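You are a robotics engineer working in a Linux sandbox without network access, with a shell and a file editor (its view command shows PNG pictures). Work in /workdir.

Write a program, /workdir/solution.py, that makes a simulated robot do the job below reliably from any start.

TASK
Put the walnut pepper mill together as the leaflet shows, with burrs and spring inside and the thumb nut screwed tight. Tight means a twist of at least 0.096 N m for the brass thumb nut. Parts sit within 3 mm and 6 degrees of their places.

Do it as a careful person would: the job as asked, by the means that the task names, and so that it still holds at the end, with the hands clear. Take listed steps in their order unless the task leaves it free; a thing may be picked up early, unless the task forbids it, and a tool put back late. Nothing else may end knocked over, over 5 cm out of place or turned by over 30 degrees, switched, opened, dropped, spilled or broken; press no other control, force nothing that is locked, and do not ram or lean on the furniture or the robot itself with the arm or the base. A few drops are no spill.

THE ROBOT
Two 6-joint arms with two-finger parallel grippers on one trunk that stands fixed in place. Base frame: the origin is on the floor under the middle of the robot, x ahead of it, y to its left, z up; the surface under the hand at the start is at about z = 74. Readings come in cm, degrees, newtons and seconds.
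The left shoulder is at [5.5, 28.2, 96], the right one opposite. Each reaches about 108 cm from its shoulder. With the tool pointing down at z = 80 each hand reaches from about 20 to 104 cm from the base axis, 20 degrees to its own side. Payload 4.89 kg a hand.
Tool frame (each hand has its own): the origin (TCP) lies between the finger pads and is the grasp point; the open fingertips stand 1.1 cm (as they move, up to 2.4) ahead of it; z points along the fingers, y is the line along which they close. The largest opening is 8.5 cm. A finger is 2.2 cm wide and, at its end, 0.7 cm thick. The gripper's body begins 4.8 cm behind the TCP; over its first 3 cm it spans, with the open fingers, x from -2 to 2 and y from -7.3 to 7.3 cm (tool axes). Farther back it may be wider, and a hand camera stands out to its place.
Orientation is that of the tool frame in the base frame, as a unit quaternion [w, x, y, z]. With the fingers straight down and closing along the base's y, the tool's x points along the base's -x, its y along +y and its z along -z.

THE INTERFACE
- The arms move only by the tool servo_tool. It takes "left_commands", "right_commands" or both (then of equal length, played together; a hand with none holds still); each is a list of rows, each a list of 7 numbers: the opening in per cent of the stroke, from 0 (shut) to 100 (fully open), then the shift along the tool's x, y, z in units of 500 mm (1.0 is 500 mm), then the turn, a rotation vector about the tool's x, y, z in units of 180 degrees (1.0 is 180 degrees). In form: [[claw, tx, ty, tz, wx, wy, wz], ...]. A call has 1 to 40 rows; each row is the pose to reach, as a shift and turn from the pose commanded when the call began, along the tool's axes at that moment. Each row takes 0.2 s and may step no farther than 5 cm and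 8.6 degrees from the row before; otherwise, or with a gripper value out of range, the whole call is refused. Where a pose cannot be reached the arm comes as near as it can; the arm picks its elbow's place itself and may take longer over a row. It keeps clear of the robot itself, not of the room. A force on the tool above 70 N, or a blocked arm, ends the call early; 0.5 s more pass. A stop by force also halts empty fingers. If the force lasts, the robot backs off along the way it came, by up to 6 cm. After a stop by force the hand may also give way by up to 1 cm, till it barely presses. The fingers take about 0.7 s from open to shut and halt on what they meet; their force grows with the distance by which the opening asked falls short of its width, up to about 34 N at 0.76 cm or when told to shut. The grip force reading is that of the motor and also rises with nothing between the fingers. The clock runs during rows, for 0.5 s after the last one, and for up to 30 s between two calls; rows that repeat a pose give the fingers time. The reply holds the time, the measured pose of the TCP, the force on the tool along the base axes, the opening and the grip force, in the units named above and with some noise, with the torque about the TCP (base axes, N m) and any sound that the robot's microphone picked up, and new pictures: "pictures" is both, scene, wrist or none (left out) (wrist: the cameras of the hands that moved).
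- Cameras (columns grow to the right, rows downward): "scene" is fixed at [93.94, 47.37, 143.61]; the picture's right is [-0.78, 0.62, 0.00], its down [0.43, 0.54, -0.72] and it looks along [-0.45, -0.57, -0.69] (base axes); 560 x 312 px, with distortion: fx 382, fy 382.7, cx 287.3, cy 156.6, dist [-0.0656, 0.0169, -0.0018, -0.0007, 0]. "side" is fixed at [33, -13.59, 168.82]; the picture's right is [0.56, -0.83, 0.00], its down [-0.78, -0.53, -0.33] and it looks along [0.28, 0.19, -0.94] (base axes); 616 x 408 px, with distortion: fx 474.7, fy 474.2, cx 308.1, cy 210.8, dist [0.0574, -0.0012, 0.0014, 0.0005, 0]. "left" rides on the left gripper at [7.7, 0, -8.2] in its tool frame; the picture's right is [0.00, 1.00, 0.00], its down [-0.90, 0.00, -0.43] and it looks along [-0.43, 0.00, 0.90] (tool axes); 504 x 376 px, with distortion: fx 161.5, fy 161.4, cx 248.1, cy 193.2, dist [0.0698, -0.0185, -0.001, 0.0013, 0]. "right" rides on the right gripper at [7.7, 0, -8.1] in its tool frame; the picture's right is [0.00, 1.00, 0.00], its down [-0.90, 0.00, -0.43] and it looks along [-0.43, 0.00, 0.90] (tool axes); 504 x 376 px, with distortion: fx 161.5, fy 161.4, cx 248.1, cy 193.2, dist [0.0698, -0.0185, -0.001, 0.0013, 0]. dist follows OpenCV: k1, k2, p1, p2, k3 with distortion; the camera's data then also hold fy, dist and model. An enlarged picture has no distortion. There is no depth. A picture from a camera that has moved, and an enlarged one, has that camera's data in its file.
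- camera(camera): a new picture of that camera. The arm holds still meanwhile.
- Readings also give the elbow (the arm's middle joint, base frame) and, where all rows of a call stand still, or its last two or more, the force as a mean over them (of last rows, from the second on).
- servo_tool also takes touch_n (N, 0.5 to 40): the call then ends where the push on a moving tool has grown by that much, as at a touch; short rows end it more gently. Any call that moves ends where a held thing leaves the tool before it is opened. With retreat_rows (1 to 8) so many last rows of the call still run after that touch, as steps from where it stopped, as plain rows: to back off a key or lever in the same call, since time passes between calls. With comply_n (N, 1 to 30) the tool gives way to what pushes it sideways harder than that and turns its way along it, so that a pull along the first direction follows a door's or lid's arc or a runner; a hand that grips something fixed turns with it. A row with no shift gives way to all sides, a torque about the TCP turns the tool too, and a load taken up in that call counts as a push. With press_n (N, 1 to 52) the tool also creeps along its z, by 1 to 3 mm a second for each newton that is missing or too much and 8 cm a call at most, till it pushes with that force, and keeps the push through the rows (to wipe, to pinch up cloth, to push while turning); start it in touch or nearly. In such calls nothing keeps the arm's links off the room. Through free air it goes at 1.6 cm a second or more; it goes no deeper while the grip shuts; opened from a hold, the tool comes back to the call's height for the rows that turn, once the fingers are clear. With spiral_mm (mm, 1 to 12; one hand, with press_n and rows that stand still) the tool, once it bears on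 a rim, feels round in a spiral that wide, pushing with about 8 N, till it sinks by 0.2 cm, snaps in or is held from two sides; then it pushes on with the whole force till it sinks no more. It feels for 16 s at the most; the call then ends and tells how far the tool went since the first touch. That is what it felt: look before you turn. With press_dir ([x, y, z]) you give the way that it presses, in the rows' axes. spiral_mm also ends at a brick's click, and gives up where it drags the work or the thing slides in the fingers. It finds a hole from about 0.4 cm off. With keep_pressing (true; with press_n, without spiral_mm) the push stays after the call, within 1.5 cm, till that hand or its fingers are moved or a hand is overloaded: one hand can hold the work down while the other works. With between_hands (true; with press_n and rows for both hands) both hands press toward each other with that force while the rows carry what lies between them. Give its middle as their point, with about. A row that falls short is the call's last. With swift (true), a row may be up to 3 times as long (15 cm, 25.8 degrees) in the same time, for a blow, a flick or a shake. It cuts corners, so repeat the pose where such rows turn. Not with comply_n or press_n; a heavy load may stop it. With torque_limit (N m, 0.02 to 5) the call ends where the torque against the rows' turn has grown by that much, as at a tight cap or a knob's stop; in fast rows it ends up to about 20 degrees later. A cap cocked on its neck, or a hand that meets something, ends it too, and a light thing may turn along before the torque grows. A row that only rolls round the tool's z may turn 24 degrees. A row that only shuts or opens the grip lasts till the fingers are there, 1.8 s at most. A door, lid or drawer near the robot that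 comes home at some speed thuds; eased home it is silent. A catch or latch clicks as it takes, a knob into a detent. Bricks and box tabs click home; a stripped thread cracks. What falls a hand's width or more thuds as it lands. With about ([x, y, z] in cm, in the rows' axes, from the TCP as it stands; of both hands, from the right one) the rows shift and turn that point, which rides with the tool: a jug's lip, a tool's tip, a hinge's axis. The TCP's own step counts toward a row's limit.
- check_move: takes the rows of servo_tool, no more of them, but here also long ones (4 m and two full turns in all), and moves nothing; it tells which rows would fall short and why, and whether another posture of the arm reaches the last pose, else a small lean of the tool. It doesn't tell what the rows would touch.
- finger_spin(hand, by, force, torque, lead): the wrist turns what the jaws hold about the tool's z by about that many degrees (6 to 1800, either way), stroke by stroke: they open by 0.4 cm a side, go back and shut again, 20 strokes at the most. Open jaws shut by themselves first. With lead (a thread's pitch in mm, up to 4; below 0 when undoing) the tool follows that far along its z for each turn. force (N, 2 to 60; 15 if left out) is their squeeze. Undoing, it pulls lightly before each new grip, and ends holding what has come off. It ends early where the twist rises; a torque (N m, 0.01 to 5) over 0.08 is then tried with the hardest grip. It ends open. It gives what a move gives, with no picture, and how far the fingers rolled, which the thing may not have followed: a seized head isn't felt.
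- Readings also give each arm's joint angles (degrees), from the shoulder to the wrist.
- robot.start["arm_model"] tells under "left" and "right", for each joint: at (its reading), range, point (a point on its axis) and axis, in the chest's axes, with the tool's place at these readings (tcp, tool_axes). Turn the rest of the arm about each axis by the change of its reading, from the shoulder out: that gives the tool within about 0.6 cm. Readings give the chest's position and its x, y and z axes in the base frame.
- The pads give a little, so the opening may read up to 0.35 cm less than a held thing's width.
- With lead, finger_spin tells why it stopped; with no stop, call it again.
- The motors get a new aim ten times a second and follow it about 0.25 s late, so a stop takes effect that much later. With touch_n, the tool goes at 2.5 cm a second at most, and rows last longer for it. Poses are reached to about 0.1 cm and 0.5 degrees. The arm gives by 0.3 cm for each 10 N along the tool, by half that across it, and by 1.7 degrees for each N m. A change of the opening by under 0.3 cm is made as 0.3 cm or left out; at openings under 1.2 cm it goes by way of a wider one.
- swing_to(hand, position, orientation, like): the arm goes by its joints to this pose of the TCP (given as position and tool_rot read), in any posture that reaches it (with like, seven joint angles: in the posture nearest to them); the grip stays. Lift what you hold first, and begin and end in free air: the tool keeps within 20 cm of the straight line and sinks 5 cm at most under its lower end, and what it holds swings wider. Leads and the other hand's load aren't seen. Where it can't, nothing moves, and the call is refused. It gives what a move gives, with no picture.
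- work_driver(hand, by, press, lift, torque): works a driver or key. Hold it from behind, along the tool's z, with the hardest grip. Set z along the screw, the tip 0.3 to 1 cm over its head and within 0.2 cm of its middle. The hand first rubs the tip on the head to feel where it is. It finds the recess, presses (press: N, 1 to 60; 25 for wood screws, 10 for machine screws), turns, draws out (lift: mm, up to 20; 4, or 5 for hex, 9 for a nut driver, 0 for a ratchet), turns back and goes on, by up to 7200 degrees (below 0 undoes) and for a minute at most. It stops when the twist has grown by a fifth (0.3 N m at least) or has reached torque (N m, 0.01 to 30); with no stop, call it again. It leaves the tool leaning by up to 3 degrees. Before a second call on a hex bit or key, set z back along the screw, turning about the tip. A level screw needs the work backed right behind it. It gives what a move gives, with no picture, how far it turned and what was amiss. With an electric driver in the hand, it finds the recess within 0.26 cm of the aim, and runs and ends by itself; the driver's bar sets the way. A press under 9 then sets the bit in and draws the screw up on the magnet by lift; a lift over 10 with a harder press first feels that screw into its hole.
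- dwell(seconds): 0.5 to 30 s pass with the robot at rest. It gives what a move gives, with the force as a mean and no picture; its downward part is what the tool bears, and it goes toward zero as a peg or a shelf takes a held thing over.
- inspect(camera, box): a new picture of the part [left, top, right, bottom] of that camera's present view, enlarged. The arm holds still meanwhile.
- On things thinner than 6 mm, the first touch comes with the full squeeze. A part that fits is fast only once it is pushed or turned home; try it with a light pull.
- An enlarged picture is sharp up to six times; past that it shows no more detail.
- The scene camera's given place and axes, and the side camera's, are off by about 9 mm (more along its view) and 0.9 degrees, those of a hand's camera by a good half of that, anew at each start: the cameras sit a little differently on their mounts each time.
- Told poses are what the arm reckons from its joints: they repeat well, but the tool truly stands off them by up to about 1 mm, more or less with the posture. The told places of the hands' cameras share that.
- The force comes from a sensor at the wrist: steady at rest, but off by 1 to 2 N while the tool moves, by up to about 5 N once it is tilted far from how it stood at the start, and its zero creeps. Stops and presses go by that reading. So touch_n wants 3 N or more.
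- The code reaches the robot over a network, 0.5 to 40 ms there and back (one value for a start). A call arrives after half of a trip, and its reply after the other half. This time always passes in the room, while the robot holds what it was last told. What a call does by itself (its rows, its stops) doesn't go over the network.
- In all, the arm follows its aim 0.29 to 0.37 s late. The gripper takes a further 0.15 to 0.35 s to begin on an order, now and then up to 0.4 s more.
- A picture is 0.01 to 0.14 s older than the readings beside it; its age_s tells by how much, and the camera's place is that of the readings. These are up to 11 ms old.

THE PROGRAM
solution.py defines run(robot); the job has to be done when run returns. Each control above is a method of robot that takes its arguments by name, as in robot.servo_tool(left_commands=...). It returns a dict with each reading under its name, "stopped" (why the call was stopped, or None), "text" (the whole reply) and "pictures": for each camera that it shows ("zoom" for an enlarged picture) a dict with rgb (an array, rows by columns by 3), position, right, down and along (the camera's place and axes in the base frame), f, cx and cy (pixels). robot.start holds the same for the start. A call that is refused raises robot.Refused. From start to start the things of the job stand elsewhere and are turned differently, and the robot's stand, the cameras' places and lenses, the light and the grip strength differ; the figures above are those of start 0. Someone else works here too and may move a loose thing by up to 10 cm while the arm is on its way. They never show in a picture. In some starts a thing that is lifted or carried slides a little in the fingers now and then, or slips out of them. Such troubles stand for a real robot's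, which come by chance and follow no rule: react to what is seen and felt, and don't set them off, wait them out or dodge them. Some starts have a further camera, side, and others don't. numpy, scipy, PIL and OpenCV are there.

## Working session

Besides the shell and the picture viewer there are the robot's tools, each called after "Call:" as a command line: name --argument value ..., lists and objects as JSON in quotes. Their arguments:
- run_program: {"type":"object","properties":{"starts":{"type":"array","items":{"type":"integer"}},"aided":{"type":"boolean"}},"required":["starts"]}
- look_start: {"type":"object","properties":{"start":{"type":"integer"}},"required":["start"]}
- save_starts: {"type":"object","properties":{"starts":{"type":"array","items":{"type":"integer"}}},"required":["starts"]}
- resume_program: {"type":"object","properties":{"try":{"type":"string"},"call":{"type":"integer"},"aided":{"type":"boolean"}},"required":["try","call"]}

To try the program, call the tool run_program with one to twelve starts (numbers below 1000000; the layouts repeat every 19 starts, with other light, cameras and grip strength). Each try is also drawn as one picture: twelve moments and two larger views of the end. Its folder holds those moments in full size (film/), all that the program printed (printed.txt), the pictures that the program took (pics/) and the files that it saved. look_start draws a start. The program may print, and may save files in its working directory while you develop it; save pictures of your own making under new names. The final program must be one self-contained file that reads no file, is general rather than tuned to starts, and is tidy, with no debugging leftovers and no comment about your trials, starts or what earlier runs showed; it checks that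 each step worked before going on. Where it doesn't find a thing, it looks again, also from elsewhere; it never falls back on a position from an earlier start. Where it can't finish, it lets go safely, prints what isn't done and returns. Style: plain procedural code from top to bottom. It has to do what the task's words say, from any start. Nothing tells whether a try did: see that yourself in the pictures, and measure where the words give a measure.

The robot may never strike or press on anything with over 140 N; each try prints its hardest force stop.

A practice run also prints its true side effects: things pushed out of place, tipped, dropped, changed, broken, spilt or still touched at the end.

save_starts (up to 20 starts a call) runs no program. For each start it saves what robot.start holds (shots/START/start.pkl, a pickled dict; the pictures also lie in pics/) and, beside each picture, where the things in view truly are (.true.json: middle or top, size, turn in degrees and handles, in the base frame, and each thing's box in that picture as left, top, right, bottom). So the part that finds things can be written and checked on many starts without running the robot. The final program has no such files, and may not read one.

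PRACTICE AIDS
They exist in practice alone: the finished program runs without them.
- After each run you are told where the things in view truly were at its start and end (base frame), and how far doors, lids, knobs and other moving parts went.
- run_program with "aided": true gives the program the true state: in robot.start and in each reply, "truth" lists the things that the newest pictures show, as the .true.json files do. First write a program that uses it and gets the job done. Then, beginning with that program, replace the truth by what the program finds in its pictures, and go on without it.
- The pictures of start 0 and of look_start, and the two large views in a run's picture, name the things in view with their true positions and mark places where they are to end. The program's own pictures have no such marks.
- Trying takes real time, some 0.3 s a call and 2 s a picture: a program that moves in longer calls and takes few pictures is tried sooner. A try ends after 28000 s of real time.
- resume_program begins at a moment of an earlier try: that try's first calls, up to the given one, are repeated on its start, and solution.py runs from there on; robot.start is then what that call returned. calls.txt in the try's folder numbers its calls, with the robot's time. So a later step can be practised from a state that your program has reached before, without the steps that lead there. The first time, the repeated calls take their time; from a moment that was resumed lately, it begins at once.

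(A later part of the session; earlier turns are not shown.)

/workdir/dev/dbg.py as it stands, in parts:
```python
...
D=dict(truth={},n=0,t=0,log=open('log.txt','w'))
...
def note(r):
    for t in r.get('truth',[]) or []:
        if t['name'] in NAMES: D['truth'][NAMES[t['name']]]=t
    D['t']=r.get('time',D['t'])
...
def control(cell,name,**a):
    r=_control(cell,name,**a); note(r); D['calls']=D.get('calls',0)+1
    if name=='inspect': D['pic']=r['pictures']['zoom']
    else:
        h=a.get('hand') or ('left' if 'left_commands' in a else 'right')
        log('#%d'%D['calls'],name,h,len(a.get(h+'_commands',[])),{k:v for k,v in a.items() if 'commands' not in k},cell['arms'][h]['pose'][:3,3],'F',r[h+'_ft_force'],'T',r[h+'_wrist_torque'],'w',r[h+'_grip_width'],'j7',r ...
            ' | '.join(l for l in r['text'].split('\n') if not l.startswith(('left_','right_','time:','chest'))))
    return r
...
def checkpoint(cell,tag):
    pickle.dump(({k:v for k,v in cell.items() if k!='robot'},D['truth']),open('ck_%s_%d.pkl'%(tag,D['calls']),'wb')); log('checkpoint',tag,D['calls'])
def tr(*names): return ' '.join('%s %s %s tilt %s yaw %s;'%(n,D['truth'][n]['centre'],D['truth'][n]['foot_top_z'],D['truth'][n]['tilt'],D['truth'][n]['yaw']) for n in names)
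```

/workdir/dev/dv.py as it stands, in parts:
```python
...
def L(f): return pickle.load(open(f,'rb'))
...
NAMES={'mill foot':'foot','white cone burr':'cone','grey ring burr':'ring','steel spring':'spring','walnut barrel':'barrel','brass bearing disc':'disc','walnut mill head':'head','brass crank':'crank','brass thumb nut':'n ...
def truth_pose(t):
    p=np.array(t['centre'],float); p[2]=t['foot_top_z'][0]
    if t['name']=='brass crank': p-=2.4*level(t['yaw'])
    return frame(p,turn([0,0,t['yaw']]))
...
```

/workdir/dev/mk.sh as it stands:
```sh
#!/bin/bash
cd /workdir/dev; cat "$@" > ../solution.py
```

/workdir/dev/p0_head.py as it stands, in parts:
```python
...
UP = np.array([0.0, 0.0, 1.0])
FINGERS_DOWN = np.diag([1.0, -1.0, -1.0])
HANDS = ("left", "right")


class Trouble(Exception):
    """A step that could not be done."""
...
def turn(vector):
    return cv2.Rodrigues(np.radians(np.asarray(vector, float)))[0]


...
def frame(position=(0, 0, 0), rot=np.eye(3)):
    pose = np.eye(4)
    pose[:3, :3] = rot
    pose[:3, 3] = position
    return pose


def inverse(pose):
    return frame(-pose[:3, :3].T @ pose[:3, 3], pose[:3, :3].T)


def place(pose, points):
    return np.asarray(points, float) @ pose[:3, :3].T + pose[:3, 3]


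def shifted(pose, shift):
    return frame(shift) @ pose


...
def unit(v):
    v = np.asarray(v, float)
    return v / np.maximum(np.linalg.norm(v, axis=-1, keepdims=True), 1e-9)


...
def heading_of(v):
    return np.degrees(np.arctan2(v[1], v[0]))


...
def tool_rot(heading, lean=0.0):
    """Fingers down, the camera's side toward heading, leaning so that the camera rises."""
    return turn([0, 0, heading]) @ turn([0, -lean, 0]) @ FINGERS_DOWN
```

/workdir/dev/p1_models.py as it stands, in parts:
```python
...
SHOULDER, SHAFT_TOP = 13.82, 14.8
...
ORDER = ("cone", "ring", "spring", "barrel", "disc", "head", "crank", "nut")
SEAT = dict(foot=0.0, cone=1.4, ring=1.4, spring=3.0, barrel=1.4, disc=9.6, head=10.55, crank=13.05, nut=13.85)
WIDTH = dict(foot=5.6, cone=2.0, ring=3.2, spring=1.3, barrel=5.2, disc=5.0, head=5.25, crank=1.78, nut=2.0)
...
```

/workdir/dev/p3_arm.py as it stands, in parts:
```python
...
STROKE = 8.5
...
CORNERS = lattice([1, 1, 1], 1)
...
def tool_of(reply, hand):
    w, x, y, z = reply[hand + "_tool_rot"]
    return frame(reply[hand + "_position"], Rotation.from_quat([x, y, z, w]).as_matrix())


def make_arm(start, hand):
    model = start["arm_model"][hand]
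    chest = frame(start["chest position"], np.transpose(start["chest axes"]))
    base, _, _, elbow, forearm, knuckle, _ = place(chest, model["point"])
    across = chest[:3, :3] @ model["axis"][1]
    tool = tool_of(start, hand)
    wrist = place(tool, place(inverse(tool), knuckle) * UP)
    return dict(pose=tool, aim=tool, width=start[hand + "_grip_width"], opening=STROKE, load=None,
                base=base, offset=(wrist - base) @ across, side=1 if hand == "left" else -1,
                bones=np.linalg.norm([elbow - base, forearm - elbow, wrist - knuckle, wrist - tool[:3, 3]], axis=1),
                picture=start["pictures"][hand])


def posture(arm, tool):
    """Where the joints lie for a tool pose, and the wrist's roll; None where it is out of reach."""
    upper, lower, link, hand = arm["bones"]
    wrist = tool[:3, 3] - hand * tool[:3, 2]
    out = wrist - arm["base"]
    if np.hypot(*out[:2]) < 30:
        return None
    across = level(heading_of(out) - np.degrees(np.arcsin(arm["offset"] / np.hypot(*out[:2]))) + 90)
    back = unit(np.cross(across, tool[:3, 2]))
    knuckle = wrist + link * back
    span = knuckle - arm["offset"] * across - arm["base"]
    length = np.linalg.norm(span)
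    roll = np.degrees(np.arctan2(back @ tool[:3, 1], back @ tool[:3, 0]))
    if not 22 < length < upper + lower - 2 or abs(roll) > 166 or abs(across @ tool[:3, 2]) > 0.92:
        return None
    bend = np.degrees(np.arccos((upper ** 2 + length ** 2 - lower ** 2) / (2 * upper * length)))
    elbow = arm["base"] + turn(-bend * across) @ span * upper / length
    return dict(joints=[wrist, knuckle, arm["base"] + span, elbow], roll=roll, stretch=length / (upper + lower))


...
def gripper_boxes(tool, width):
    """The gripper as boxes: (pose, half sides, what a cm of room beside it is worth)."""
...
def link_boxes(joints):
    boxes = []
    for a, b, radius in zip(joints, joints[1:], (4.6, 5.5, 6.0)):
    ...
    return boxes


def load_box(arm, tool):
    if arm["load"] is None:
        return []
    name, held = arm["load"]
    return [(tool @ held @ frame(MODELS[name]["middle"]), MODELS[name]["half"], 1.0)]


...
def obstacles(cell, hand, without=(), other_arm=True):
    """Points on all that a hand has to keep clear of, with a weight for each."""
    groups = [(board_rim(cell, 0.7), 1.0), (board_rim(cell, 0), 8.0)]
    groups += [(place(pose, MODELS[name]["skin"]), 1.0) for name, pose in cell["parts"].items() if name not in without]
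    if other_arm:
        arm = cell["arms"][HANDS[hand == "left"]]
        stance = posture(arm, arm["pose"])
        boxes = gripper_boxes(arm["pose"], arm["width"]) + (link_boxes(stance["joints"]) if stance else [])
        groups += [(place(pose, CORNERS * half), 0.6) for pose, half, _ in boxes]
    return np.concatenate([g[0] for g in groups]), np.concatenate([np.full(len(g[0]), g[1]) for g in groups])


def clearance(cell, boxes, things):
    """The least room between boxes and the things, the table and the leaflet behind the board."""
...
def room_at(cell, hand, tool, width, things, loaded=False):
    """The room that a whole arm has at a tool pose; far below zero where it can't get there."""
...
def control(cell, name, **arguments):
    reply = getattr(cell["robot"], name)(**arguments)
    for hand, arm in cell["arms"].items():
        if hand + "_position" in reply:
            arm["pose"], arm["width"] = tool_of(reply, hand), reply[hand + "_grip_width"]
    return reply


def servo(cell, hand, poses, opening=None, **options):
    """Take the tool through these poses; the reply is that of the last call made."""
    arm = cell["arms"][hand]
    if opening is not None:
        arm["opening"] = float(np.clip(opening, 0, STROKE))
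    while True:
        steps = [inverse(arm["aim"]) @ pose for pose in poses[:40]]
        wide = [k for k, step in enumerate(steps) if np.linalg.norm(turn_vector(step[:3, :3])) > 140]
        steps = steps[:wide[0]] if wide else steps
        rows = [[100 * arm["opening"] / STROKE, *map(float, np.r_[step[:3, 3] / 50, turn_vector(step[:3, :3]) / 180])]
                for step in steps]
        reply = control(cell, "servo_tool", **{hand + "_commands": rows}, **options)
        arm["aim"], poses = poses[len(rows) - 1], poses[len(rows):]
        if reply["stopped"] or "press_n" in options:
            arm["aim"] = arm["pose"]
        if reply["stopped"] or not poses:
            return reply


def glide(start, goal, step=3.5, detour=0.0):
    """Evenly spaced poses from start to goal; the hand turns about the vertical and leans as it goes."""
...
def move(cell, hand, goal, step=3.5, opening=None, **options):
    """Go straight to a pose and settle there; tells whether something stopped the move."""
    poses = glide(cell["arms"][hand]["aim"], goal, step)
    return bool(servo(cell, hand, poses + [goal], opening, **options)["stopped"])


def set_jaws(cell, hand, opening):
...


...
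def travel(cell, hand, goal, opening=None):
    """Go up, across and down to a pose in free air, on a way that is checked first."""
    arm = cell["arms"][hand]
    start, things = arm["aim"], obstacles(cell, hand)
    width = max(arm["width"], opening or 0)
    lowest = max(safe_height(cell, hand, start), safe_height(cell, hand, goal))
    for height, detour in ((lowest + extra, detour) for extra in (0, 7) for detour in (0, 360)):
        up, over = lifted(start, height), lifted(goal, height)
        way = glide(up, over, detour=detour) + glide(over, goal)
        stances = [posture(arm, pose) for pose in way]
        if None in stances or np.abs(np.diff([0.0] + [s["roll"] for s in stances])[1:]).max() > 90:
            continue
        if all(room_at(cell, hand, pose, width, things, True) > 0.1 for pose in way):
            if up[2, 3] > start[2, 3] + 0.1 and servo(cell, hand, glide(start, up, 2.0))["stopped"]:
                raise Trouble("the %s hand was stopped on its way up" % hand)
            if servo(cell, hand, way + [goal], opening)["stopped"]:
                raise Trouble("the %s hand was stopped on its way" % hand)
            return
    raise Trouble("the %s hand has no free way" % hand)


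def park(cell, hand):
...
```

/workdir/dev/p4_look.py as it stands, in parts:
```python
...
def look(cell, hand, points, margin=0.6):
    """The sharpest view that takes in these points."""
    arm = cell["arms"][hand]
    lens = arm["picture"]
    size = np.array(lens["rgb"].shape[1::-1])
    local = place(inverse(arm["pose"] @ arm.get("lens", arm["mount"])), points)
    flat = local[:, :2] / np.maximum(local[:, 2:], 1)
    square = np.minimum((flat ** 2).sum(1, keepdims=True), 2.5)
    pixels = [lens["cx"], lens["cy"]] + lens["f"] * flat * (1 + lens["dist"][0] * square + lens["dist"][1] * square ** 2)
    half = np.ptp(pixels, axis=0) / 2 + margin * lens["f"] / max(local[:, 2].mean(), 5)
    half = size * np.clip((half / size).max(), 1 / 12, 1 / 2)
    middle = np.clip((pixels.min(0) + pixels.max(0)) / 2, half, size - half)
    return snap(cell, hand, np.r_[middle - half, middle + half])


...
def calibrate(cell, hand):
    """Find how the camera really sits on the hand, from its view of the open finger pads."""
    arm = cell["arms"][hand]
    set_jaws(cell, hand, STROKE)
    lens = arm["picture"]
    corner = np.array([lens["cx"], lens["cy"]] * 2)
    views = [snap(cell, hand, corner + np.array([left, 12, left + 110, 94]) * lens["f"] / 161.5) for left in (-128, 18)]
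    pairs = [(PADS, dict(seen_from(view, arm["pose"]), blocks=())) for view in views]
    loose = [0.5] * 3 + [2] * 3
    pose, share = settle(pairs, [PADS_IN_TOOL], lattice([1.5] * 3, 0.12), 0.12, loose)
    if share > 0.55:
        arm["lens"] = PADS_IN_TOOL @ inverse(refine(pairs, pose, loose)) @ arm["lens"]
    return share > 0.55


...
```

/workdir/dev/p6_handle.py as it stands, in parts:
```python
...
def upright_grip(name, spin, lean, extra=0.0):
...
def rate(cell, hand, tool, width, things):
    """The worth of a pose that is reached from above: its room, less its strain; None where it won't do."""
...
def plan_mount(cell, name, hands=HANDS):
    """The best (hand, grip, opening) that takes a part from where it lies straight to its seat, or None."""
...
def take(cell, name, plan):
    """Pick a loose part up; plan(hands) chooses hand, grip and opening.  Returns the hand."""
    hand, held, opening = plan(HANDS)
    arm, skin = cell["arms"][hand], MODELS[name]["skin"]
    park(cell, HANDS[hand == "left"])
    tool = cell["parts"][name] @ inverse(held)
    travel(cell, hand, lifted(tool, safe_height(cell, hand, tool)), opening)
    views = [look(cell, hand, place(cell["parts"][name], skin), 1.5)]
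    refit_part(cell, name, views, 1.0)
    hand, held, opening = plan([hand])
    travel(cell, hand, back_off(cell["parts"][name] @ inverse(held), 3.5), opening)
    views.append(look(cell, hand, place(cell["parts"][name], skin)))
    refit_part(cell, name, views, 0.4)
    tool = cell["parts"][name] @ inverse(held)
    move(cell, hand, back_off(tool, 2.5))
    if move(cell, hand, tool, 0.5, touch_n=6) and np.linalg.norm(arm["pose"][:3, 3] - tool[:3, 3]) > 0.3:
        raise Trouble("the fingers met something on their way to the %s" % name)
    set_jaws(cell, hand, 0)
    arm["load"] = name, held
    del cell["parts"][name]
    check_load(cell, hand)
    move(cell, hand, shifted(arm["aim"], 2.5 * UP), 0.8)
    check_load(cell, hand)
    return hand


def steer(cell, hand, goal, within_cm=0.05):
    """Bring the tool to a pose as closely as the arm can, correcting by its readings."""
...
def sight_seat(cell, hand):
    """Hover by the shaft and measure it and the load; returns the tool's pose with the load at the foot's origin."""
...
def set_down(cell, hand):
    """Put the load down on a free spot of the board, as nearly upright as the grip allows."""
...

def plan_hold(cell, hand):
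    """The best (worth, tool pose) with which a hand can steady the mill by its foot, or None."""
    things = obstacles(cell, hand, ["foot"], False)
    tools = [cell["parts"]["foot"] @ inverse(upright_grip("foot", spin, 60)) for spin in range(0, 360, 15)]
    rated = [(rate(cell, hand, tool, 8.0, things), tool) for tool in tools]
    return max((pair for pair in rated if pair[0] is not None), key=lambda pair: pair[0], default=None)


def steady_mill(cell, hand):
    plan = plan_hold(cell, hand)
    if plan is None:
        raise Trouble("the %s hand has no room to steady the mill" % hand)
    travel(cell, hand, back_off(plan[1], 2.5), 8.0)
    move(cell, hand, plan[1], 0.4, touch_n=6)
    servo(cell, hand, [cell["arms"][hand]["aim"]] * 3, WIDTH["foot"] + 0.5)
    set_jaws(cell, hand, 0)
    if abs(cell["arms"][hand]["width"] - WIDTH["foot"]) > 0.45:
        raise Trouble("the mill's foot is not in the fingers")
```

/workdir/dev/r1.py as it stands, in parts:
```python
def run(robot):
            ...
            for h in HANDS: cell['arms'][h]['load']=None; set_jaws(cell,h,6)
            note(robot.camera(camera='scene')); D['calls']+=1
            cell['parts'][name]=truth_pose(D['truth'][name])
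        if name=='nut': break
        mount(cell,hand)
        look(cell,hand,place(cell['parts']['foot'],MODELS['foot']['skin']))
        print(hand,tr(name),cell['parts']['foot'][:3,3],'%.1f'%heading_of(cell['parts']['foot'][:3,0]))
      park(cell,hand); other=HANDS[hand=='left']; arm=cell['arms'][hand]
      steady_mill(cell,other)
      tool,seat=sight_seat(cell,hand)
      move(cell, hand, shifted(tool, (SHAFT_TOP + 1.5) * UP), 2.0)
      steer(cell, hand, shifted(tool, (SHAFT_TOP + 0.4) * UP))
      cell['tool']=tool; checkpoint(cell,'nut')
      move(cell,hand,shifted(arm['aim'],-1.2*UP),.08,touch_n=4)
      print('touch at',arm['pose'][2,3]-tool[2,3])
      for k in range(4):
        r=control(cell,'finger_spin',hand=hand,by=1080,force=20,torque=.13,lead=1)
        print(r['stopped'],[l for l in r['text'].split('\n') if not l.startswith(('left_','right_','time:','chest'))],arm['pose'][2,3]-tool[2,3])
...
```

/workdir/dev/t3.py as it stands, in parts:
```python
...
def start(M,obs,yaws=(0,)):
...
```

```bash
cd /workdir/dev; python - <<'E'
import re
s=open('p3_arm.py').read()
s=s.replace('''                picture=start["pictures"][hand])''','''                size=np.array(picture["rgb"].shape[1::-1]), f=picture["f"], dist=picture["dist"],
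                centre=np.array([picture["cx"], picture["cy"]]))''')
s=s.replace('''    tool = tool_of(start, hand)
    wrist =''','''    tool, picture = tool_of(start, hand), start["pictures"][hand]
    wrist =''')
s=s.replace('''    if np.hypot(*out[:2]) < 30:
        return None''','''    if np.hypot(*out[:2]) < 30 or wrist[0] < 26:
        return None''')
s=s.replace('''    if not 22 < length < upper + lower - 2 or abs(roll) > 166 or abs(across @ tool[:3, 2]) > 0.92:
        return None''','''    to_forearm = -np.sign(arm["offset"]) * across @ tool[:3, 2]
    if not 22 < length < upper + lower - 2 or abs(roll) > 166 or not -0.92 < to_forearm < 0.72:
        return None''')
s=s.replace('''    reply = getattr(cell["robot"], name)(**arguments)
''','''    reply = cell["reply"] = getattr(cell["robot"], name)(**arguments)
''')
s=s.replace('''"""Take the tool through these poses; the reply is that of the last call made."""''','''"""Take the tool through these poses; tells whether it was stopped or fell short."""''')
s=s.replace('''        if reply["stopped"] or "press_n" in options:
            arm["aim"] = arm["pose"]
        if reply["stopped"] or not poses:
            return reply
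''','''        stopped = bool(reply["stopped"]) or "out of reach" in reply["text"]
        if stopped or "press_n" in options:
            arm["aim"] = arm["pose"]
        if stopped or not poses:
            return stopped
''')
s=s.replace('''    return bool(servo(cell, hand, poses + [goal], opening, **options)["stopped"])''','''    return servo(cell, hand, poses + [goal], opening, **options)''')
s=s.replace('''glide(start, up, 2.0))["stopped"]:''','''glide(start, up, 2.0)):''').replace('''way + [goal], opening)["stopped"]:''','''way + [goal], opening):''')
open('p3_arm.py','w').write(s)
s=open('p4_look.py').read()
s=s.replace('''    lens = arm["picture"]
    size = np.array(lens["rgb"].shape[1::-1])
''','''    size = arm["size"]
''')
s=s.replace('''[lens["cx"], lens["cy"]] + lens["f"] * flat * (1 + lens["dist"][0] * square + lens["dist"][1] * square ** 2)''','''arm["centre"] + arm["f"] * flat * (1 + arm["dist"][0] * square + arm["dist"][1] * square ** 2)''')
s=s.replace('margin * lens["f"]','margin * arm["f"]')
s=s.replace('''    lens = arm["picture"]
    corner = np.array([lens["cx"], lens["cy"]] * 2)
''','''    corner = np.tile(arm["centre"], 2)
''').replace('* lens["f"] / 161.5','* arm["f"] / 161.5')
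open('p4_look.py','w').write(s)
s=open('r1.py').read()
s=s.replace("      steady_mill(cell,other)\n","      cell['hand']=hand; checkpoint(cell,'held')\n      steady_mill(cell,other)\n")
open('r1.py','w').write(s)
E
grep -n 'lens\[' p*.py; grep -n '"stopped"' p*.py; ./mk.sh p0*.py p1*.py p2*.py p3*.py p4*.py p6*.py dbg.py r1.py
```

```text
p3_arm.py:171:        stopped = bool(reply["stopped"]) or "out of reach" in reply["text"]
```

Call:
run_program --starts '[0]' --aided true

```text
start 0: the program ran to its end; ended at 388 s after 204 calls; force stops 0; side effects: pm foot is still touched; pm barrel is still touched; pm nut is still touched; picture: runs/013_start0/film.png
truly, at the start (base frame, cm): mill foot middle [61.8, -2.1, 82.6], turned 85.0 degrees; white cone burr middle [59.4, -17.4, 76.0], turned -50.0 degrees; grey ring burr middle [53.1, 5.6, 76.1], turned 170.0 degrees; steel spring middle [64.0, -17.7, 76.4], turned -45.0 degrees; walnut barrel middle [57.3, 18.5, 79.6], turned 161.0 degrees; brass bearing disc middle [75.5, -15.3, 75.7], turned -63.0 degrees; walnut mill head middle [66.0, -25.6, 76.4], turned -66.0 degrees; brass crank middle [49.6, -15.1, 75.1], turned 100.0 degrees; brass thumb nut middle [56.1, -5.4, 76.1], turned -23.0 degrees; grey plastic board middle [65.8, -7.0, 74.6], turned -90.0 degrees; pepper mill leaflet middle [92.7, -5.8, 87.3], turned -92.0 degrees
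truly, at the end (base frame, cm): mill foot middle [61.8, -2.0, 82.6], turned 85.0 degrees; white cone burr middle [61.8, -2.0, 77.4], turned -95.0 degrees; grey ring burr middle [61.8, -2.1, 77.5], turned -157.0 degrees; steel spring middle [61.7, -2.0, 79.4], turned -77.0 degrees; walnut barrel middle [61.8, -2.1, 81.0], turned 147.0 degrees; brass bearing disc middle [61.8, -2.1, 85.3], turned -49.0 degrees; walnut mill head middle [61.8, -2.1, 87.0], turned -54.0 degrees; brass crank middle [62.0, 0.4, 89.3], turned 85.0 degrees; brass thumb nut middle [46.1, -45.9, 103.4], turned -32.0 degrees; grey plastic board middle [65.8, -7.0, 74.6], turned -90.0 degrees; pepper mill leaflet middle [92.7, -5.8, 87.3], turned -92.0 degrees
truly, parts that move: brown gift box right inner wall turns from 90 (shut) to 0 (open) degrees: -0 at the start, -0 to -0 on the way, -0 at the end; brown gift box right wall top turns from 90 (shut) to 0 (open) degrees: -0 at the start, -0 to -0 on the way, -0 at the end; brown gift box right outer wall turns from 90 (shut) to 0 (open) degrees: -0 at the start, -0 to -0 on the way, -0 at the end; brown gift box right back ear turns from 90 (shut) to 0 (open) degrees: 0 at the start, 0 to 0 on the way, 0 at the end; brown gift box right lid wing turns from 90 (shut) to 0 (open) degrees: 0 at the start, 0 to 0 on the way, 0 at the end; brown gift box right front ear turns from 90 (shut) to 0 (open) degrees: -0 at the start, -0 to -0 on the way, -0 at the end
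True
True
cone release 2.25 got to 2.26
right cone [61.8, -2.0, 77.4] [76.6, 78.2] tilt 0 yaw -96.0; [61.8  -2.15 75.21] -94.7
ring release 1.75 got to 1.74
left ring [61.9, -2.1, 77.5] [76.6, 78.4] tilt 0 yaw -157.0; [61.77 -2.07 75.21] -96.8
spring release 3.00 got to 2.99
right spring [61.8, -2.0, 79.4] [78.2, 80.6] tilt 0 yaw -77.0; [61.78 -2.12 75.24] -95.0
barrel release 1.40 got to 1.45
left barrel [61.8, -2.1, 81.0] [76.6, 85.4] tilt 0 yaw 147.0; [61.77 -2.07 75.15] -92.0
disc release 9.90 got to 9.94
right disc [61.8, -2.1, 85.3] [84.8, 85.7] tilt 0 yaw -49.0; [61.79 -2.12 75.2 ] -94.8
head release 10.55 got to 10.65
right head [61.8, -2.0, 87.0] [85.7, 88.2] tilt 0 yaw -54.0; [61.75 -2.09 75.16] -96.8
crank release 13.05 got to 13.13
right crank [62.0, 0.4, 89.3] [87.7, 90.9] tilt 10 yaw 85.0; [61.72 -2.18 75.19] 84.0
Traceback (most recent call last):
  File "solution.py", line 1102, in run
    tool,seat=sight_seat(cell,hand)
              ~~~~~~~~~~^^^^^^^^^^^
  File "solution.py", line 942, in sight_seat
    views = views_of_mill(cell, hand, tool, 0.4, place(foot, MODELS["foot"]["skin"]))
  File "solution.py", line 726, in views_of_mill
    raise Trouble("there is no room to look at the mill")
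<run_path>.Trouble: there is no room to look at the mill
```

```bash
cd /workdir/dev; ls ../runs/013*/ck*; tail -12 ../runs/013*/log.txt | cut -c1-220; cat > t10.py <<'E'
from dv import *
cell,tr=L(glob.glob('../runs/013*/ck_held*')[0])
h=cell['hand']; o='left'
w,tool=plan_hold(cell,o); print(w,tool[:3,3],heading_of(tool[:3,0]),tool[:3,2],posture(cell['arms'][o],tool))
cell['arms'][o]['pose']=tool; cell['arms'][o]['width']=5.6
things=obstacles(cell,h); foot=cell['parts']['foot']
for hd in range(0,360,30):
    t=frame(foot[:3,3]+[0,0,20],tool_rot(hd)); st=posture(cell['arms'][h],t)
    if st: print(hd,[round(clearance(cell,[b],things),1) for b in gripper_boxes(t,2)[10:]+link_boxes(st['joints'])],st['joints'][1:3])
E
python t10.py
```

```text
../runs/013_start0/ck_held_199.pkl
369.4 #196 servo_tool right 3 {} [ 60.74 -16.84  77.89] F [-0.5, -0.1, 0.3] T [-0.02, -0.06, 0.02] w 1.98 j7 5.4  right joints allow a turn about the tool's z of: [170.0, -180.0]
371.1 #197 servo_tool right 5 {} [ 60.71 -16.88  80.33] F [0.0, -0.5, -0.8] T [0.08, -0.01, -0.02] w 1.98 j7 5.4  right joints allow a turn about the tool's z of: [170.0, -180.0]
373.4 #198 servo_tool right 8 {} [ 60.75 -16.87  94.66] F [0.2, -0.4, -0.8] T [0.07, 0.03, 0.0] w 1.98 j7 5.4  right joints allow a turn about the tool's z of: [170.0, -180.0]
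376.4 #199 servo_tool right 12 {} [ 46.03 -45.97 105.14] F [0.1, 0.1, -0.1] T [-0.01, 0.02, 0.01] w 1.98 j7 -25.2  right joints allow a turn about the tool's z of: [200.0, -150.0]
376.4 checkpoint held 199
382.5 #200 servo_tool left 26 {} [61.63 -3.01 79.85] F [0.4, 1.2, 0.3] T [-0.14, 0.17, 0.04] w 8.06 j7 -34.7  left joints allow a turn about the tool's z of: [140.0, -210.0]
384.8 #201 servo_tool left 8 {'touch_n': 6} [61.64 -3.04 77.32] F [0.2, 1.2, 0.0] T [-0.1, 0.16, 0.03] w 8.06 j7 -34.7  left joints allow a turn about the tool's z of: [140.0, -210.0]
386.4 #202 servo_tool left 3 {} [61.64 -3.04 77.31] F [0.0, 1.4, 0.1] T [-0.12, 0.14, 0.0] w 6.16 j7 -34.7  left joints allow a turn about the tool's z of: [140.0, -210.0]
388.3 #203 servo_tool left 3 {} [61.65 -3.05 77.33] F [0.0, 1.5, 0.2] T [-0.12, 0.14, 0.0] w 5.59 j7 -34.7  left joints allow a turn about the tool's z of: [140.0, -210.0]
388.3 #204 view 59 right [204. 190. 288. 253.]
388.3    fit ['nut'] [59] 0.58 [-0.03  0.    2.64] z [ 0.05 -0.   -1.  ] yaw -150.8
388.3    fit ['nut'] [59] 0.58 [-0.03  0.    2.64] z [ 0.05 -0.   -1.  ] yaw -150.6
0.673409388807062 [61.631 -3.037 77.302] 84.04039113762528 [ 0.09   0.861 -0.5  ] {'joints': [array([ 59.454, -23.89 ,  89.407]), array([ 54.224, -19.205,  96.537]), array([63.179, -9.209, 96.537]), array([ 35.83 ,  15.289, 110.266])], 'roll': np.float64(-34.64047022355855), 'stretch': np.float64(0.9395052024814288)}
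0 [np.float64(0.0), np.float64(0.4), 3.0, np.float64(0.6), np.float64(0.8), np.float64(1.3), np.float64(0.4), np.float64(1.9)] [array([ 52.598,  -6.292, 119.406]), array([ 58.105, -18.515, 119.406])]
60 [np.float64(-0.1), np.float64(0.7), np.float64(2.1), 3.0, 3.0, np.float64(1.3), np.float64(0.4), np.float64(1.9)] [array([ 52.598,  -6.292, 119.406]), array([ 58.105, -18.515, 119.406])]
90 [np.float64(-0.1), np.float64(0.4), np.float64(1.3), 3.0, 3.0, np.float64(1.3), np.float64(0.4), np.float64(1.9)] [array([ 52.598,  -6.292, 119.406]), array([ 58.105, -18.515, 119.406])]
120 [np.float64(-0.1), np.float64(0.4), np.float64(0.5), np.float64(1.5), np.float64(1.2), np.float64(1.3), np.float64(0.4), np.float64(1.9)] [array([ 52.598,  -6.292, 119.406]), array([ 58.105, -18.515, 119.406])]
150 [np.float64(-0.1), np.float64(0.7), np.float64(0.0), np.float64(1.5), np.float64(1.1), np.float64(1.3), np.float64(0.4), np.float64(1.9)] [array([ 52.598,  -6.292, 119.406]), array([ 58.105, -18.515, 119.406])]
180 [np.float64(0.0), np.float64(0.4), np.float64(0.4), np.float64(2.2), np.float64(2.1), np.float64(1.3), np.float64(0.4), np.float64(1.9)] [array([ 52.598,  -6.292, 119.406]), array([ 58.105, -18.515, 119.406])]
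210 [np.float64(-0.1), np.float64(0.4), np.float64(1.3), np.float64(3.0), np.float64(2.0), np.float64(1.3), np.float64(0.4), np.float64(1.9)] [array([ 52.598,  -6.292, 119.406]), array([ 58.105, -18.515, 119.406])]
240 [np.float64(-0.1), np.float64(0.7), np.float64(1.5), 3.0, np.float64(1.3), np.float64(1.3), np.float64(0.4), np.float64(1.9)] [array([ 52.598,  -6.292, 119.406]), array([ 58.105, -18.515, 119.406])]
270 [np.float64(-0.1), np.float64(0.4), np.float64(1.8), np.float64(1.4), np.float64(1.3), np.float64(1.3), np.float64(0.4), np.float64(1.9)] [array([ 52.598,  -6.292, 119.406]), array([ 58.105, -18.515, 119.406])]
300 [np.float64(-0.1), np.float64(0.4), np.float64(2.2), np.float64(0.6), np.float64(0.9), np.float64(1.3), np.float64(0.4), np.float64(1.9)] [array([ 52.598,  -6.292, 119.406]), array([ 58.105, -18.515, 119.406])]
330 [np.float64(-0.1), np.float64(0.7), np.float64(2.3), np.float64(0.5), np.float64(0.4), np.float64(1.3), np.float64(0.4), np.float64(1.9)] [array([ 52.598,  -6.292, 119.406]), array([ 58.105, -18.515, 119.406])]
```

View /workdir/runs/013_start0/film.png

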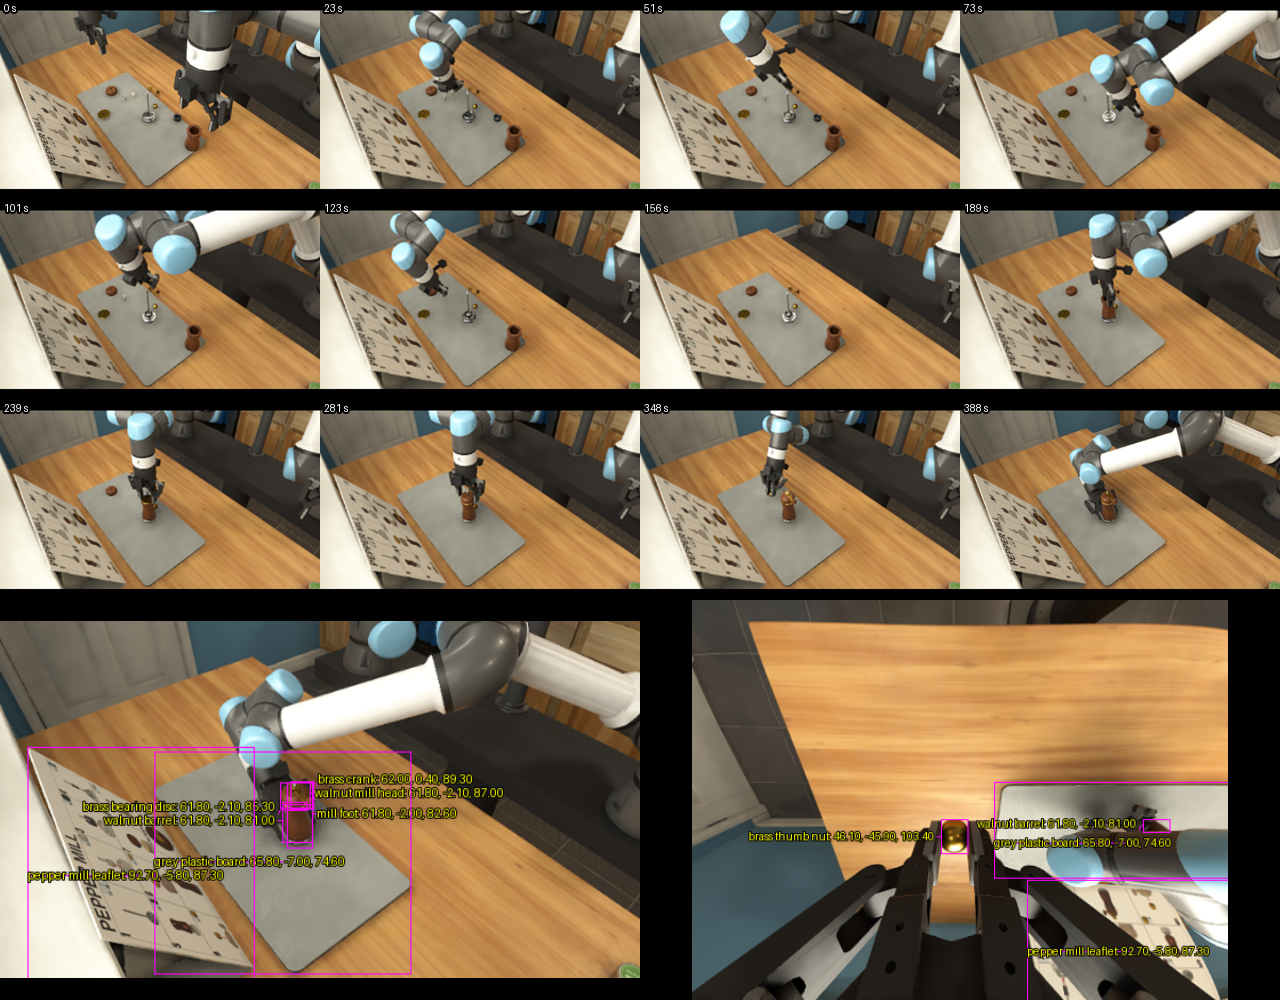

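```bash
cd /workdir/dev; python - <<'E'
s=open('p3_arm.py').read()
s=s.replace('''def load_box(arm, tool):''','''def points_on(boxes):
    grids = [np.meshgrid(*(np.linspace(-h, h, 2 + int(h / 2)) for h in half)) for _, half, _ in boxes]
    return np.concatenate([place(box[0], np.reshape(grid, (3, -1)).T) for box, grid in zip(boxes, grids)])


def load_box(arm, tool):''')
s=s.replace('''        arm = cell["arms"][HANDS[hand == "left"]]
        stance = posture(arm, arm["pose"])
        boxes = gripper_boxes(arm["pose"], arm["width"]) + (link_boxes(stance["joints"]) if stance else [])
        groups += [(place(pose, CORNERS * half), 0.6) for pose, half, _ in boxes]
''','''        arm = cell["arms"][OTHER[hand]]
        stance = posture(arm, arm["pose"])
        boxes = gripper_boxes(arm["pose"], arm["width"]) + (link_boxes(stance["joints"]) if stance else [])
        groups.append((points_on(boxes), 0.6))
''')
open('p3_arm.py','w').write(s)
s=open('p0_head.py').read()
s=s.replace('''HANDS = ("left", "right")
''','''HANDS = ("left", "right")
OTHER = dict(left="right", right="left")
''')
open('p0_head.py','w').write(s)
s=open('p6_handle.py').read()
s=s.replace('HANDS[hand == "left"]','OTHER[hand]')
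a=s.index('def plan_hold'); b=s.index('def steady_mill')
s=s[:a]+'''def plan_hold(cell, hand):
    """The best (worth, tool pose) for steadying the foot while the other hand turns the nut, or None."""
    foot, boxes = cell["parts"]["foot"], []
    above = [frame(place(foot, height * UP), tool_rot(heading)) for height in (16.4, 21) for heading in range(0, 360, 45)]
    stances = [posture(cell["arms"][OTHER[hand]], tool) for tool in above]
    if stances.count(None) > 4:
        return None
    for tool in above:
        boxes += gripper_boxes(tool, 3)[10:]
    column = points_on(boxes + link_boxes(next(filter(None, stances))["joints"]))
    things = obstacles(cell, hand, ["foot"], False)
    plans = []
    for spin in range(0, 360, 15):
        tool = foot @ inverse(upright_grip("foot", spin, 60))
        worth = rate(cell, hand, tool, 8.0, things)
        if worth is not None:
            boxes = gripper_boxes(tool, 8.0)[10:] + link_boxes(posture(cell["arms"][hand], tool)["joints"])
            apart = clearance(cell, boxes[1:2] + boxes[5:], (column, np.full(len(column), 0.5)))
            if apart > 0.3:
                plans.append((worth + apart, tool))
    return max(plans, key=lambda plan: plan[0], default=None)


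'''+s[b:]
open('p6_handle.py','w').write(s)
E
cat > t11.py <<'E'
from dv import *
import json
def layout(k):
    st=L(f'../shots/{k}/start.pkl'); T={}
    for f in glob.glob(f'../shots/{k}/pics/*.true.json'):
        j=json.load(open(f)); j=j['things'] if isinstance(j,dict) else j
        for t in j: T[t['name']]=t
    b=T['grey plastic board']
    cell=dict(arms={h:make_arm(st,h) for h in HANDS},done=[],board=frame(b['centre'][:2]+[b['foot_top_z'][1]],turn([0,0,b['yaw']+90])))
    cell['parts']={NAMES[n]:truth_pose(t) for n,t in T.items() if n in NAMES}
    return cell,T,st
if __name__=='__main__':
  for k in range(19):
    cell,T,st=layout(k); foot=cell['parts']['foot']; s=''
    for q in range(4):
        f=foot@frame(rot=turn([0,0,90*q]))
        cell['parts']={n:f@frame(SEAT[n]*UP) for n in ('foot',)+ORDER[:-1]}
        for h in HANDS:
            p=plan_hold(cell,h); s+='%s %s '%(h[0],'  --     ' if p is None else '%4.1f %4.0f'%(p[0],heading_of(p[1][:3,0])))
        s+='|'
    print(k,foot[:2,3],s)
E
time python t11.py
```

```text
0 [61.8 -2.1] l   --      r  3.0  100 |l  1.7 -125 r  2.3  115 |l  3.0  -95 r   --      |l   --      r   --      |
1 [70.8 15.9] l   --      r   --      |l  2.3  -67 r   --      |l  2.2  -67 r   --      |l   --      r   --      |
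2 [66.6 17.9] l   --      r  2.9  112 |l   --      r  3.1  112 |l  2.8  -83 r   --      |l  2.8  -83 r   --      |
3 [ 61.7 -18.6] l  1.4  -98 r   --      |l   --      r  2.7   82 |l   --      r  2.6   82 |l  3.1 -113 r   --      |
4 [61.3  1.3] l  3.0  -90 r   --      |l  0.6  -60 r   --      |l   --      r  3.0  105 |l  1.8 -120 r  2.0  120 |
5 [73.9 13.2] l   --      r  0.8   93 |l   --      r   --      |l   --      r   --      |l   --      r  0.8   93 |
6 [62.1 18.9] l   --      r  3.0  120 |l   --      r  3.0  120 |l  2.9  -75 r   --      |l  2.7  -75 r   --      |
7 [76.2  4.6] l   --      r   --      |l   --      r   --      |l   --      r   --      |l  0.9  -68 r   --      |
8 [57.7 -2.4] l  1.4 -135 r  2.8  105 |l  3.0 -105 r   --      |l  1.1  -75 r   --      |l   --      r  3.0   90 |
9 [ 66.1 -15.3] l  3.1 -112 r   --      |l  3.1 -112 r   --      |l   --      r  2.7   83 |l   --      r  2.9   83 |
10 [ 56.8 -29.7] l  2.7 -124 r   --      |l   --      r   --      |l   --      r   --      |l  2.6 -124 r   --      |
11 [84.1 18.8] l   --      r   --      |l   --      r   --      |l   --      r  0.4   93 |l   --      r   --      |
12 [57.5 -8.6] l  3.1 -105 r   --      |l   --      r  1.6   60 |l   --      r  3.0   90 |l  2.6 -120 r  1.7  120 |
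13 [83.2 11.7] l   --      r  1.9  102 |l   --      r   --      |l   --      r   --      |l   --      r   --      |
14 [67.3  3. ] l  3.0  -90 r   --      |l   --      r   --      |l   --      r  3.0  105 |l  1.8 -120 r  2.0  120 |
15 [ 63.1 -13.1] l  2.9 -114 r   --      |l   --      r  2.9   81 |l   --      r  2.9   81 |l  3.0 -114 r   --      |
16 [67.3 -2. ] l  3.0 -105 r   --      |l   --      r   --      |l   --      r  3.0   90 |l  1.9 -120 r  1.8  120 |
17 [61.7 -4.2] l  3.1  -99 r   --      |l   --      r  2.6   81 |l   --      r  3.0   96 |l  2.9  -99 r   --      |
18 [69.2  7.9] l  3.0  -87 r   --      |l   --      r  1.7   93 |l   --      r  1.8   93 |l  2.9  -87 r   --      |
real	0m17.641s
user	0m17.603s
sys	0m0.103s
```

```bash
cd /workdir/dev; python - <<'E'
s=open('p6_handle.py').read()
a=s.index('def plan_hold')
s=s[:a]+'''def stand_off(tool, distance):
    return shifted(tool, -distance * unit(tool[:3, 2] * [1, 1, 0]) + 0.1 * distance * UP)


def plan_hold(cell, hand):
    """The best (worth, tool pose) for steadying the foot while the other hand turns the nut, or None."""
    foot = cell["parts"]["foot"]
    above = [frame(place(foot, height * UP), tool_rot(heading)) for height in (16.4, 21) for heading in range(0, 360, 45)]
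    stances = [posture(cell["arms"][OTHER[hand]], tool) for tool in above]
    if stances.count(None) > 4:
        return None
    boxes = [box for tool in above for box in gripper_boxes(tool, 3)[10:]]
    column = points_on(boxes + link_boxes(next(filter(None, stances))["joints"]))
    things = obstacles(cell, hand, ["foot"], False)
    plans = []
    for spin in range(0, 360, 10):
        tool = foot @ inverse(upright_grip("foot", spin, 60))
        worth = rate(cell, hand, stand_off(tool, 8), STROKE, things)
        if worth is not None and min(room_at(cell, hand, stand_off(tool, d), STROKE, things) for d in (0, 3)) > 0.15:
            boxes = gripper_boxes(tool, STROKE)[11:12] + link_boxes(posture(cell["arms"][hand], tool)["joints"])
            apart = clearance(cell, boxes, (column, np.full(len(column), 0.5)))
            if apart > 0.3:
                plans.append((worth + apart, tool))
    return max(plans, key=lambda plan: plan[0], default=None)


def steady_mill(cell, hand):
    """Slide the open fingers round the foot and shut them."""
    arm, plan = cell["arms"][hand], plan_hold(cell, hand)
    if plan is None:
        raise Trouble("the %s hand has no room to steady the mill" % hand)
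    travel(cell, hand, stand_off(plan[1], 8), STROKE)
    if move(cell, hand, plan[1], 0.5, touch_n=6) and np.linalg.norm(arm["pose"][:3, 3] - plan[1][:3, 3]) > 0.3:
        raise Trouble("the fingers met something on their way to the foot")
    set_jaws(cell, hand, WIDTH["foot"] + 0.6)
    set_jaws(cell, hand, 0)
    if abs(arm["width"] - WIDTH["foot"]) > 0.45:
        raise Trouble("the mill's foot is not in the fingers")
'''
open('p6_handle.py','w').write(s)
E
time python t11.py
```

```text
0 [61.8 -2.1] l   --      r  3.3   95 |l  3.2  -95 r  3.3   95 |l  3.2  -95 r   --      |l  3.2  -95 r  3.3   95 |
1 [70.8 15.9] l  3.1  -77 r   --      |l  3.1  -77 r   --      |l  3.1  -77 r   --      |l   --      r   --      |
2 [66.6 17.9] l  3.1  -78 r  3.3  112 |l  2.7  -88 r  3.3  112 |l  3.1  -78 r  3.3  112 |l  3.1  -78 r  1.5   92 |
3 [ 61.7 -18.6] l  3.3 -118 r  3.0   72 |l   --      r  3.0   72 |l  3.3 -118 r  3.0   72 |l  3.3 -118 r  2.2  102 |
4 [61.3  1.3] l  3.2 -100 r   --      |l  3.2 -100 r  3.3  100 |l   --      r  3.3  100 |l  3.2 -100 r  3.3  100 |
5 [73.9 13.2] l   --      r  1.2   98 |l   --      r  1.2   98 |l   --      r   --      |l   --      r  1.2   98 |
6 [62.1 18.9] l  2.2  -55 r  3.2  115 |l  3.1  -75 r  3.2  115 |l  3.1  -75 r  3.0  125 |l  3.1  -75 r  3.2  115 |
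7 [76.2  4.6] l  2.4  -78 r   --      |l   --      r   --      |l  2.4  -78 r   --      |l  2.4  -78 r   --      |
8 [57.7 -2.4] l  3.2 -105 r  3.3   95 |l  3.2 -105 r  1.9  125 |l  3.2 -105 r  3.3   95 |l   --      r  3.3   95 |
9 [ 66.1 -15.3] l  3.2 -117 r  3.1   83 |l  3.2 -117 r  2.4   63 |l  2.8 -107 r  3.1   83 |l  3.2 -117 r  3.1   83 |
10 [ 56.8 -29.7] l  3.0 -124 r   --      |l  3.0 -124 r   --      |l   --      r   --      |l  3.0 -124 r   --      |
11 [84.1 18.8] l   --      r   --      |l   --      r   --      |l   --      r   --      |l   --      r   --      |
12 [57.5 -8.6] l  3.3 -110 r   --      |l  3.3 -110 r  3.2   90 |l   --      r  3.2   90 |l  3.3 -110 r  3.2   90 |
13 [83.2 11.7] l   --      r  1.8   92 |l   --      r  1.8   92 |l   --      r   --      |l   --      r  1.8   92 |
14 [67.3  3. ] l  3.2  -90 r   --      |l  3.2  -90 r  3.3  100 |l   --      r  3.3  100 |l  3.2  -90 r  3.3  100 |
15 [ 63.1 -13.1] l  3.3 -114 r  3.1   76 |l  2.1  -94 r  3.1   86 |l  3.3 -114 r  3.1   86 |l  3.3 -114 r  3.1   86 |
16 [67.3 -2. ] l  3.3 -100 r   --      |l  3.3 -100 r  3.2  100 |l   --      r  3.2  100 |l  3.3 -100 r  3.2  100 |
17 [61.7 -4.2] l  3.3  -99 r  1.7   61 |l  3.3  -99 r  3.2   91 |l  2.8 -119 r  3.2   91 |l  3.3  -99 r  3.2   91 |
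18 [69.2  7.9] l  3.2  -87 r   --      |l  3.2  -87 r  1.9   93 |l   --      r  1.9   93 |l  3.2  -87 r  1.9   93 |
real	0m33.432s
user	0m33.215s
sys	0m0.081s
```

```bash
cd /workdir/dev; cat > mkres.py <<'E'
import sys,glob,base64,zlib,subprocess
ck=glob.glob(f'/workdir/runs/{sys.argv[1]}*/ck_{sys.argv[2]}*.pkl')[0]
import pickle
cell,tr=pickle.load(open(ck,'rb')); cell.pop('reply',None)
open('ck_embed.py','w').write("import base64,zlib\ndef resumed(robot):\n    cell,t=pickle.loads(zlib.decompress(base64.b64decode(%r)))\n    D['truth']=t; D['calls']=%s; cell['robot']=robot; note(robot.start); return cell\n"%(base64.b64encode(zlib.compress(pickle.dumps((cell,tr)))),ck.split('_')[-1][:-4]))
subprocess.run('./mk.sh p[0-9]_*.py dbg.py ck_embed.py '+sys.argv[3],shell=True); print(ck)
E
sed -i "s/if k!='robot'}/if k not in('robot','reply')}/" dbg.py
cat > r3.py <<'E'
def txt(r): return [l for l in r['text'].split('\n') if not l.startswith(('left_','right_','time:','chest'))]
def run(robot):
    cell=resumed(robot); hand=cell['hand']; arm=cell['arms'][hand]; other=OTHER[hand]
    print(plan_hold(cell,other))
    # this start's crank blocks the left hand's usual side: swap the roles
    set_down(cell,hand); 
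    hand=take(cell,'nut',lambda hands:plan_mount(cell,'nut',['left'])); arm=cell['arms'][hand]; other=OTHER[hand]
    park(cell,hand)
    steady_mill(cell,other)
    tool,seat=sight_seat(cell,hand)
    move(cell, hand, shifted(tool, (SHAFT_TOP + 1.5) * UP), 2.0)
    steer(cell, hand, shifted(tool, (SHAFT_TOP + 0.4) * UP))
    cell['tool']=tool; cell['hand']=hand; checkpoint(cell,'nut')
    move(cell,hand,shifted(arm['aim'],-1.2*UP),.08,touch_n=4)
    print('touch at',arm['pose'][2,3]-tool[2,3])
    for k in range(4):
        r=control(cell,'finger_spin',hand=hand,by=1080,force=20,torque=.13,lead=1)
        print(r['stopped'],txt(r),arm['pose'][2,3]-tool[2,3])
        look(cell,hand,place(cell['parts']['foot'],[[0,0,13],[0,0,16]]),2)
        print(tr('nut','foot'))
        if r['stopped']: break
E
python mkres.py 013 held r3.py; tail -3 ../runs/013*/calls.txt | cut -c1-150;  sed -n 197,201p ../runs/013*/calls.txt | cut -c1-150
```

```text
/workdir/runs/013_start0/ck_held_199.pkl
202 386.4 s servo_tool
203 388.3 s servo_tool
204 388.3 s inspect
197 371.1 s servo_tool
198 373.4 s servo_tool
199 376.4 s servo_tool
200 382.5 s servo_tool
201 384.8 s servo_tool
```

Call:
resume_program --try "013_start0" --call 199 --aided true

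```text
start 0: the program ran to its end; ended at 609 s after 36 calls; force stops 0; side effects: pm foot is still touched; pm barrel is still touched; picture: runs/014_start0/film.png
truly, at the start (base frame, cm): mill foot middle [61.8, -2.1, 82.6], turned 85.0 degrees; white cone burr middle [59.4, -17.4, 76.0], turned -50.0 degrees; grey ring burr middle [53.1, 5.6, 76.1], turned 170.0 degrees; steel spring middle [64.0, -17.7, 76.4], turned -45.0 degrees; walnut barrel middle [57.3, 18.5, 79.6], turned 161.0 degrees; brass bearing disc middle [75.5, -15.3, 75.7], turned -63.0 degrees; walnut mill head middle [66.0, -25.6, 76.4], turned -66.0 degrees; brass crank middle [49.6, -15.1, 75.1], turned 100.0 degrees; brass thumb nut middle [56.1, -5.4, 76.1], turned -23.0 degrees; grey plastic board middle [65.8, -7.0, 74.6], turned -90.0 degrees; pepper mill leaflet middle [92.7, -5.8, 87.3], turned -92.0 degrees
truly, at the end (base frame, cm): mill foot middle [61.7, -2.1, 82.6], turned 85.0 degrees; white cone burr middle [61.7, -2.0, 77.4], turned -96.0 degrees; grey ring burr middle [61.7, -2.1, 77.5], turned -157.0 degrees; steel spring middle [61.6, -2.0, 79.4], turned -78.0 degrees; walnut barrel middle [61.7, -2.1, 81.0], turned 147.0 degrees; brass bearing disc middle [61.7, -2.1, 85.3], turned -50.0 degrees; walnut mill head middle [61.7, -2.1, 87.0], turned -54.0 degrees; brass crank middle [61.9, 0.3, 89.3], turned 83.0 degrees; brass thumb nut middle [61.7, -2.1, 90.1], turned -15.0 degrees; grey plastic board middle [65.8, -7.0, 74.6], turned -90.0 degrees; pepper mill leaflet middle [92.7, -5.8, 87.3], turned -92.0 degrees
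truly, parts that move: brown gift box right inner wall turns from 90 (shut) to 0 (open) degrees: -0 at the start, -0 to -0 on the way, -0 at the end; brown gift box right wall top turns from 90 (shut) to 0 (open) degrees: -0 at the start, -0 to -0 on the way, -0 at the end; brown gift box right outer wall turns from 90 (shut) to 0 (open) degrees: -0 at the start, -0 to -0 on the way, -0 at the end; brown gift box right back ear turns from 90 (shut) to 0 (open) degrees: 0 at the start, 0 to 0 on the way, 0 at the end; brown gift box right lid wing turns from 90 (shut) to 0 (open) degrees: 0 at the start, 0 to 0 on the way, 0 at the end; brown gift box right front ear turns from 90 (shut) to 0 (open) degrees: -0 at the start, -0 to -0 on the way, -0 at the end
None
touch at 14.226824378066908
None ['fingers rolled: 1030.0', 'strokes: 7'] 13.996824378066918
nut [61.7, -2.1, 90.3] [89.4, 91.3] tilt 0 yaw 26.0; foot [61.7, -2.1, 82.6] [75.2, 89.9] tilt 0 yaw 85.0;
None ['fingers rolled: 900.0', 'strokes: 6'] 13.866824378066909
nut [61.7, -2.1, 90.1] [89.2, 91.1] tilt 0 yaw -153.0; foot [61.7, -2.1, 82.6] [75.2, 89.9] tilt 0 yaw 85.0;
the twist at the wrist rose to the torque asked for ['fingers rolled: 202.0', 'strokes: 4', 'stopped: the twist at the wrist rose to the torque asked for'] 13.866824378066909
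nut [61.7, -2.1, 90.1] [89.1, 91.0] tilt 0 yaw -15.0; foot [61.7, -2.1, 82.6] [75.2, 89.9] tilt 0 yaw 85.0;
```

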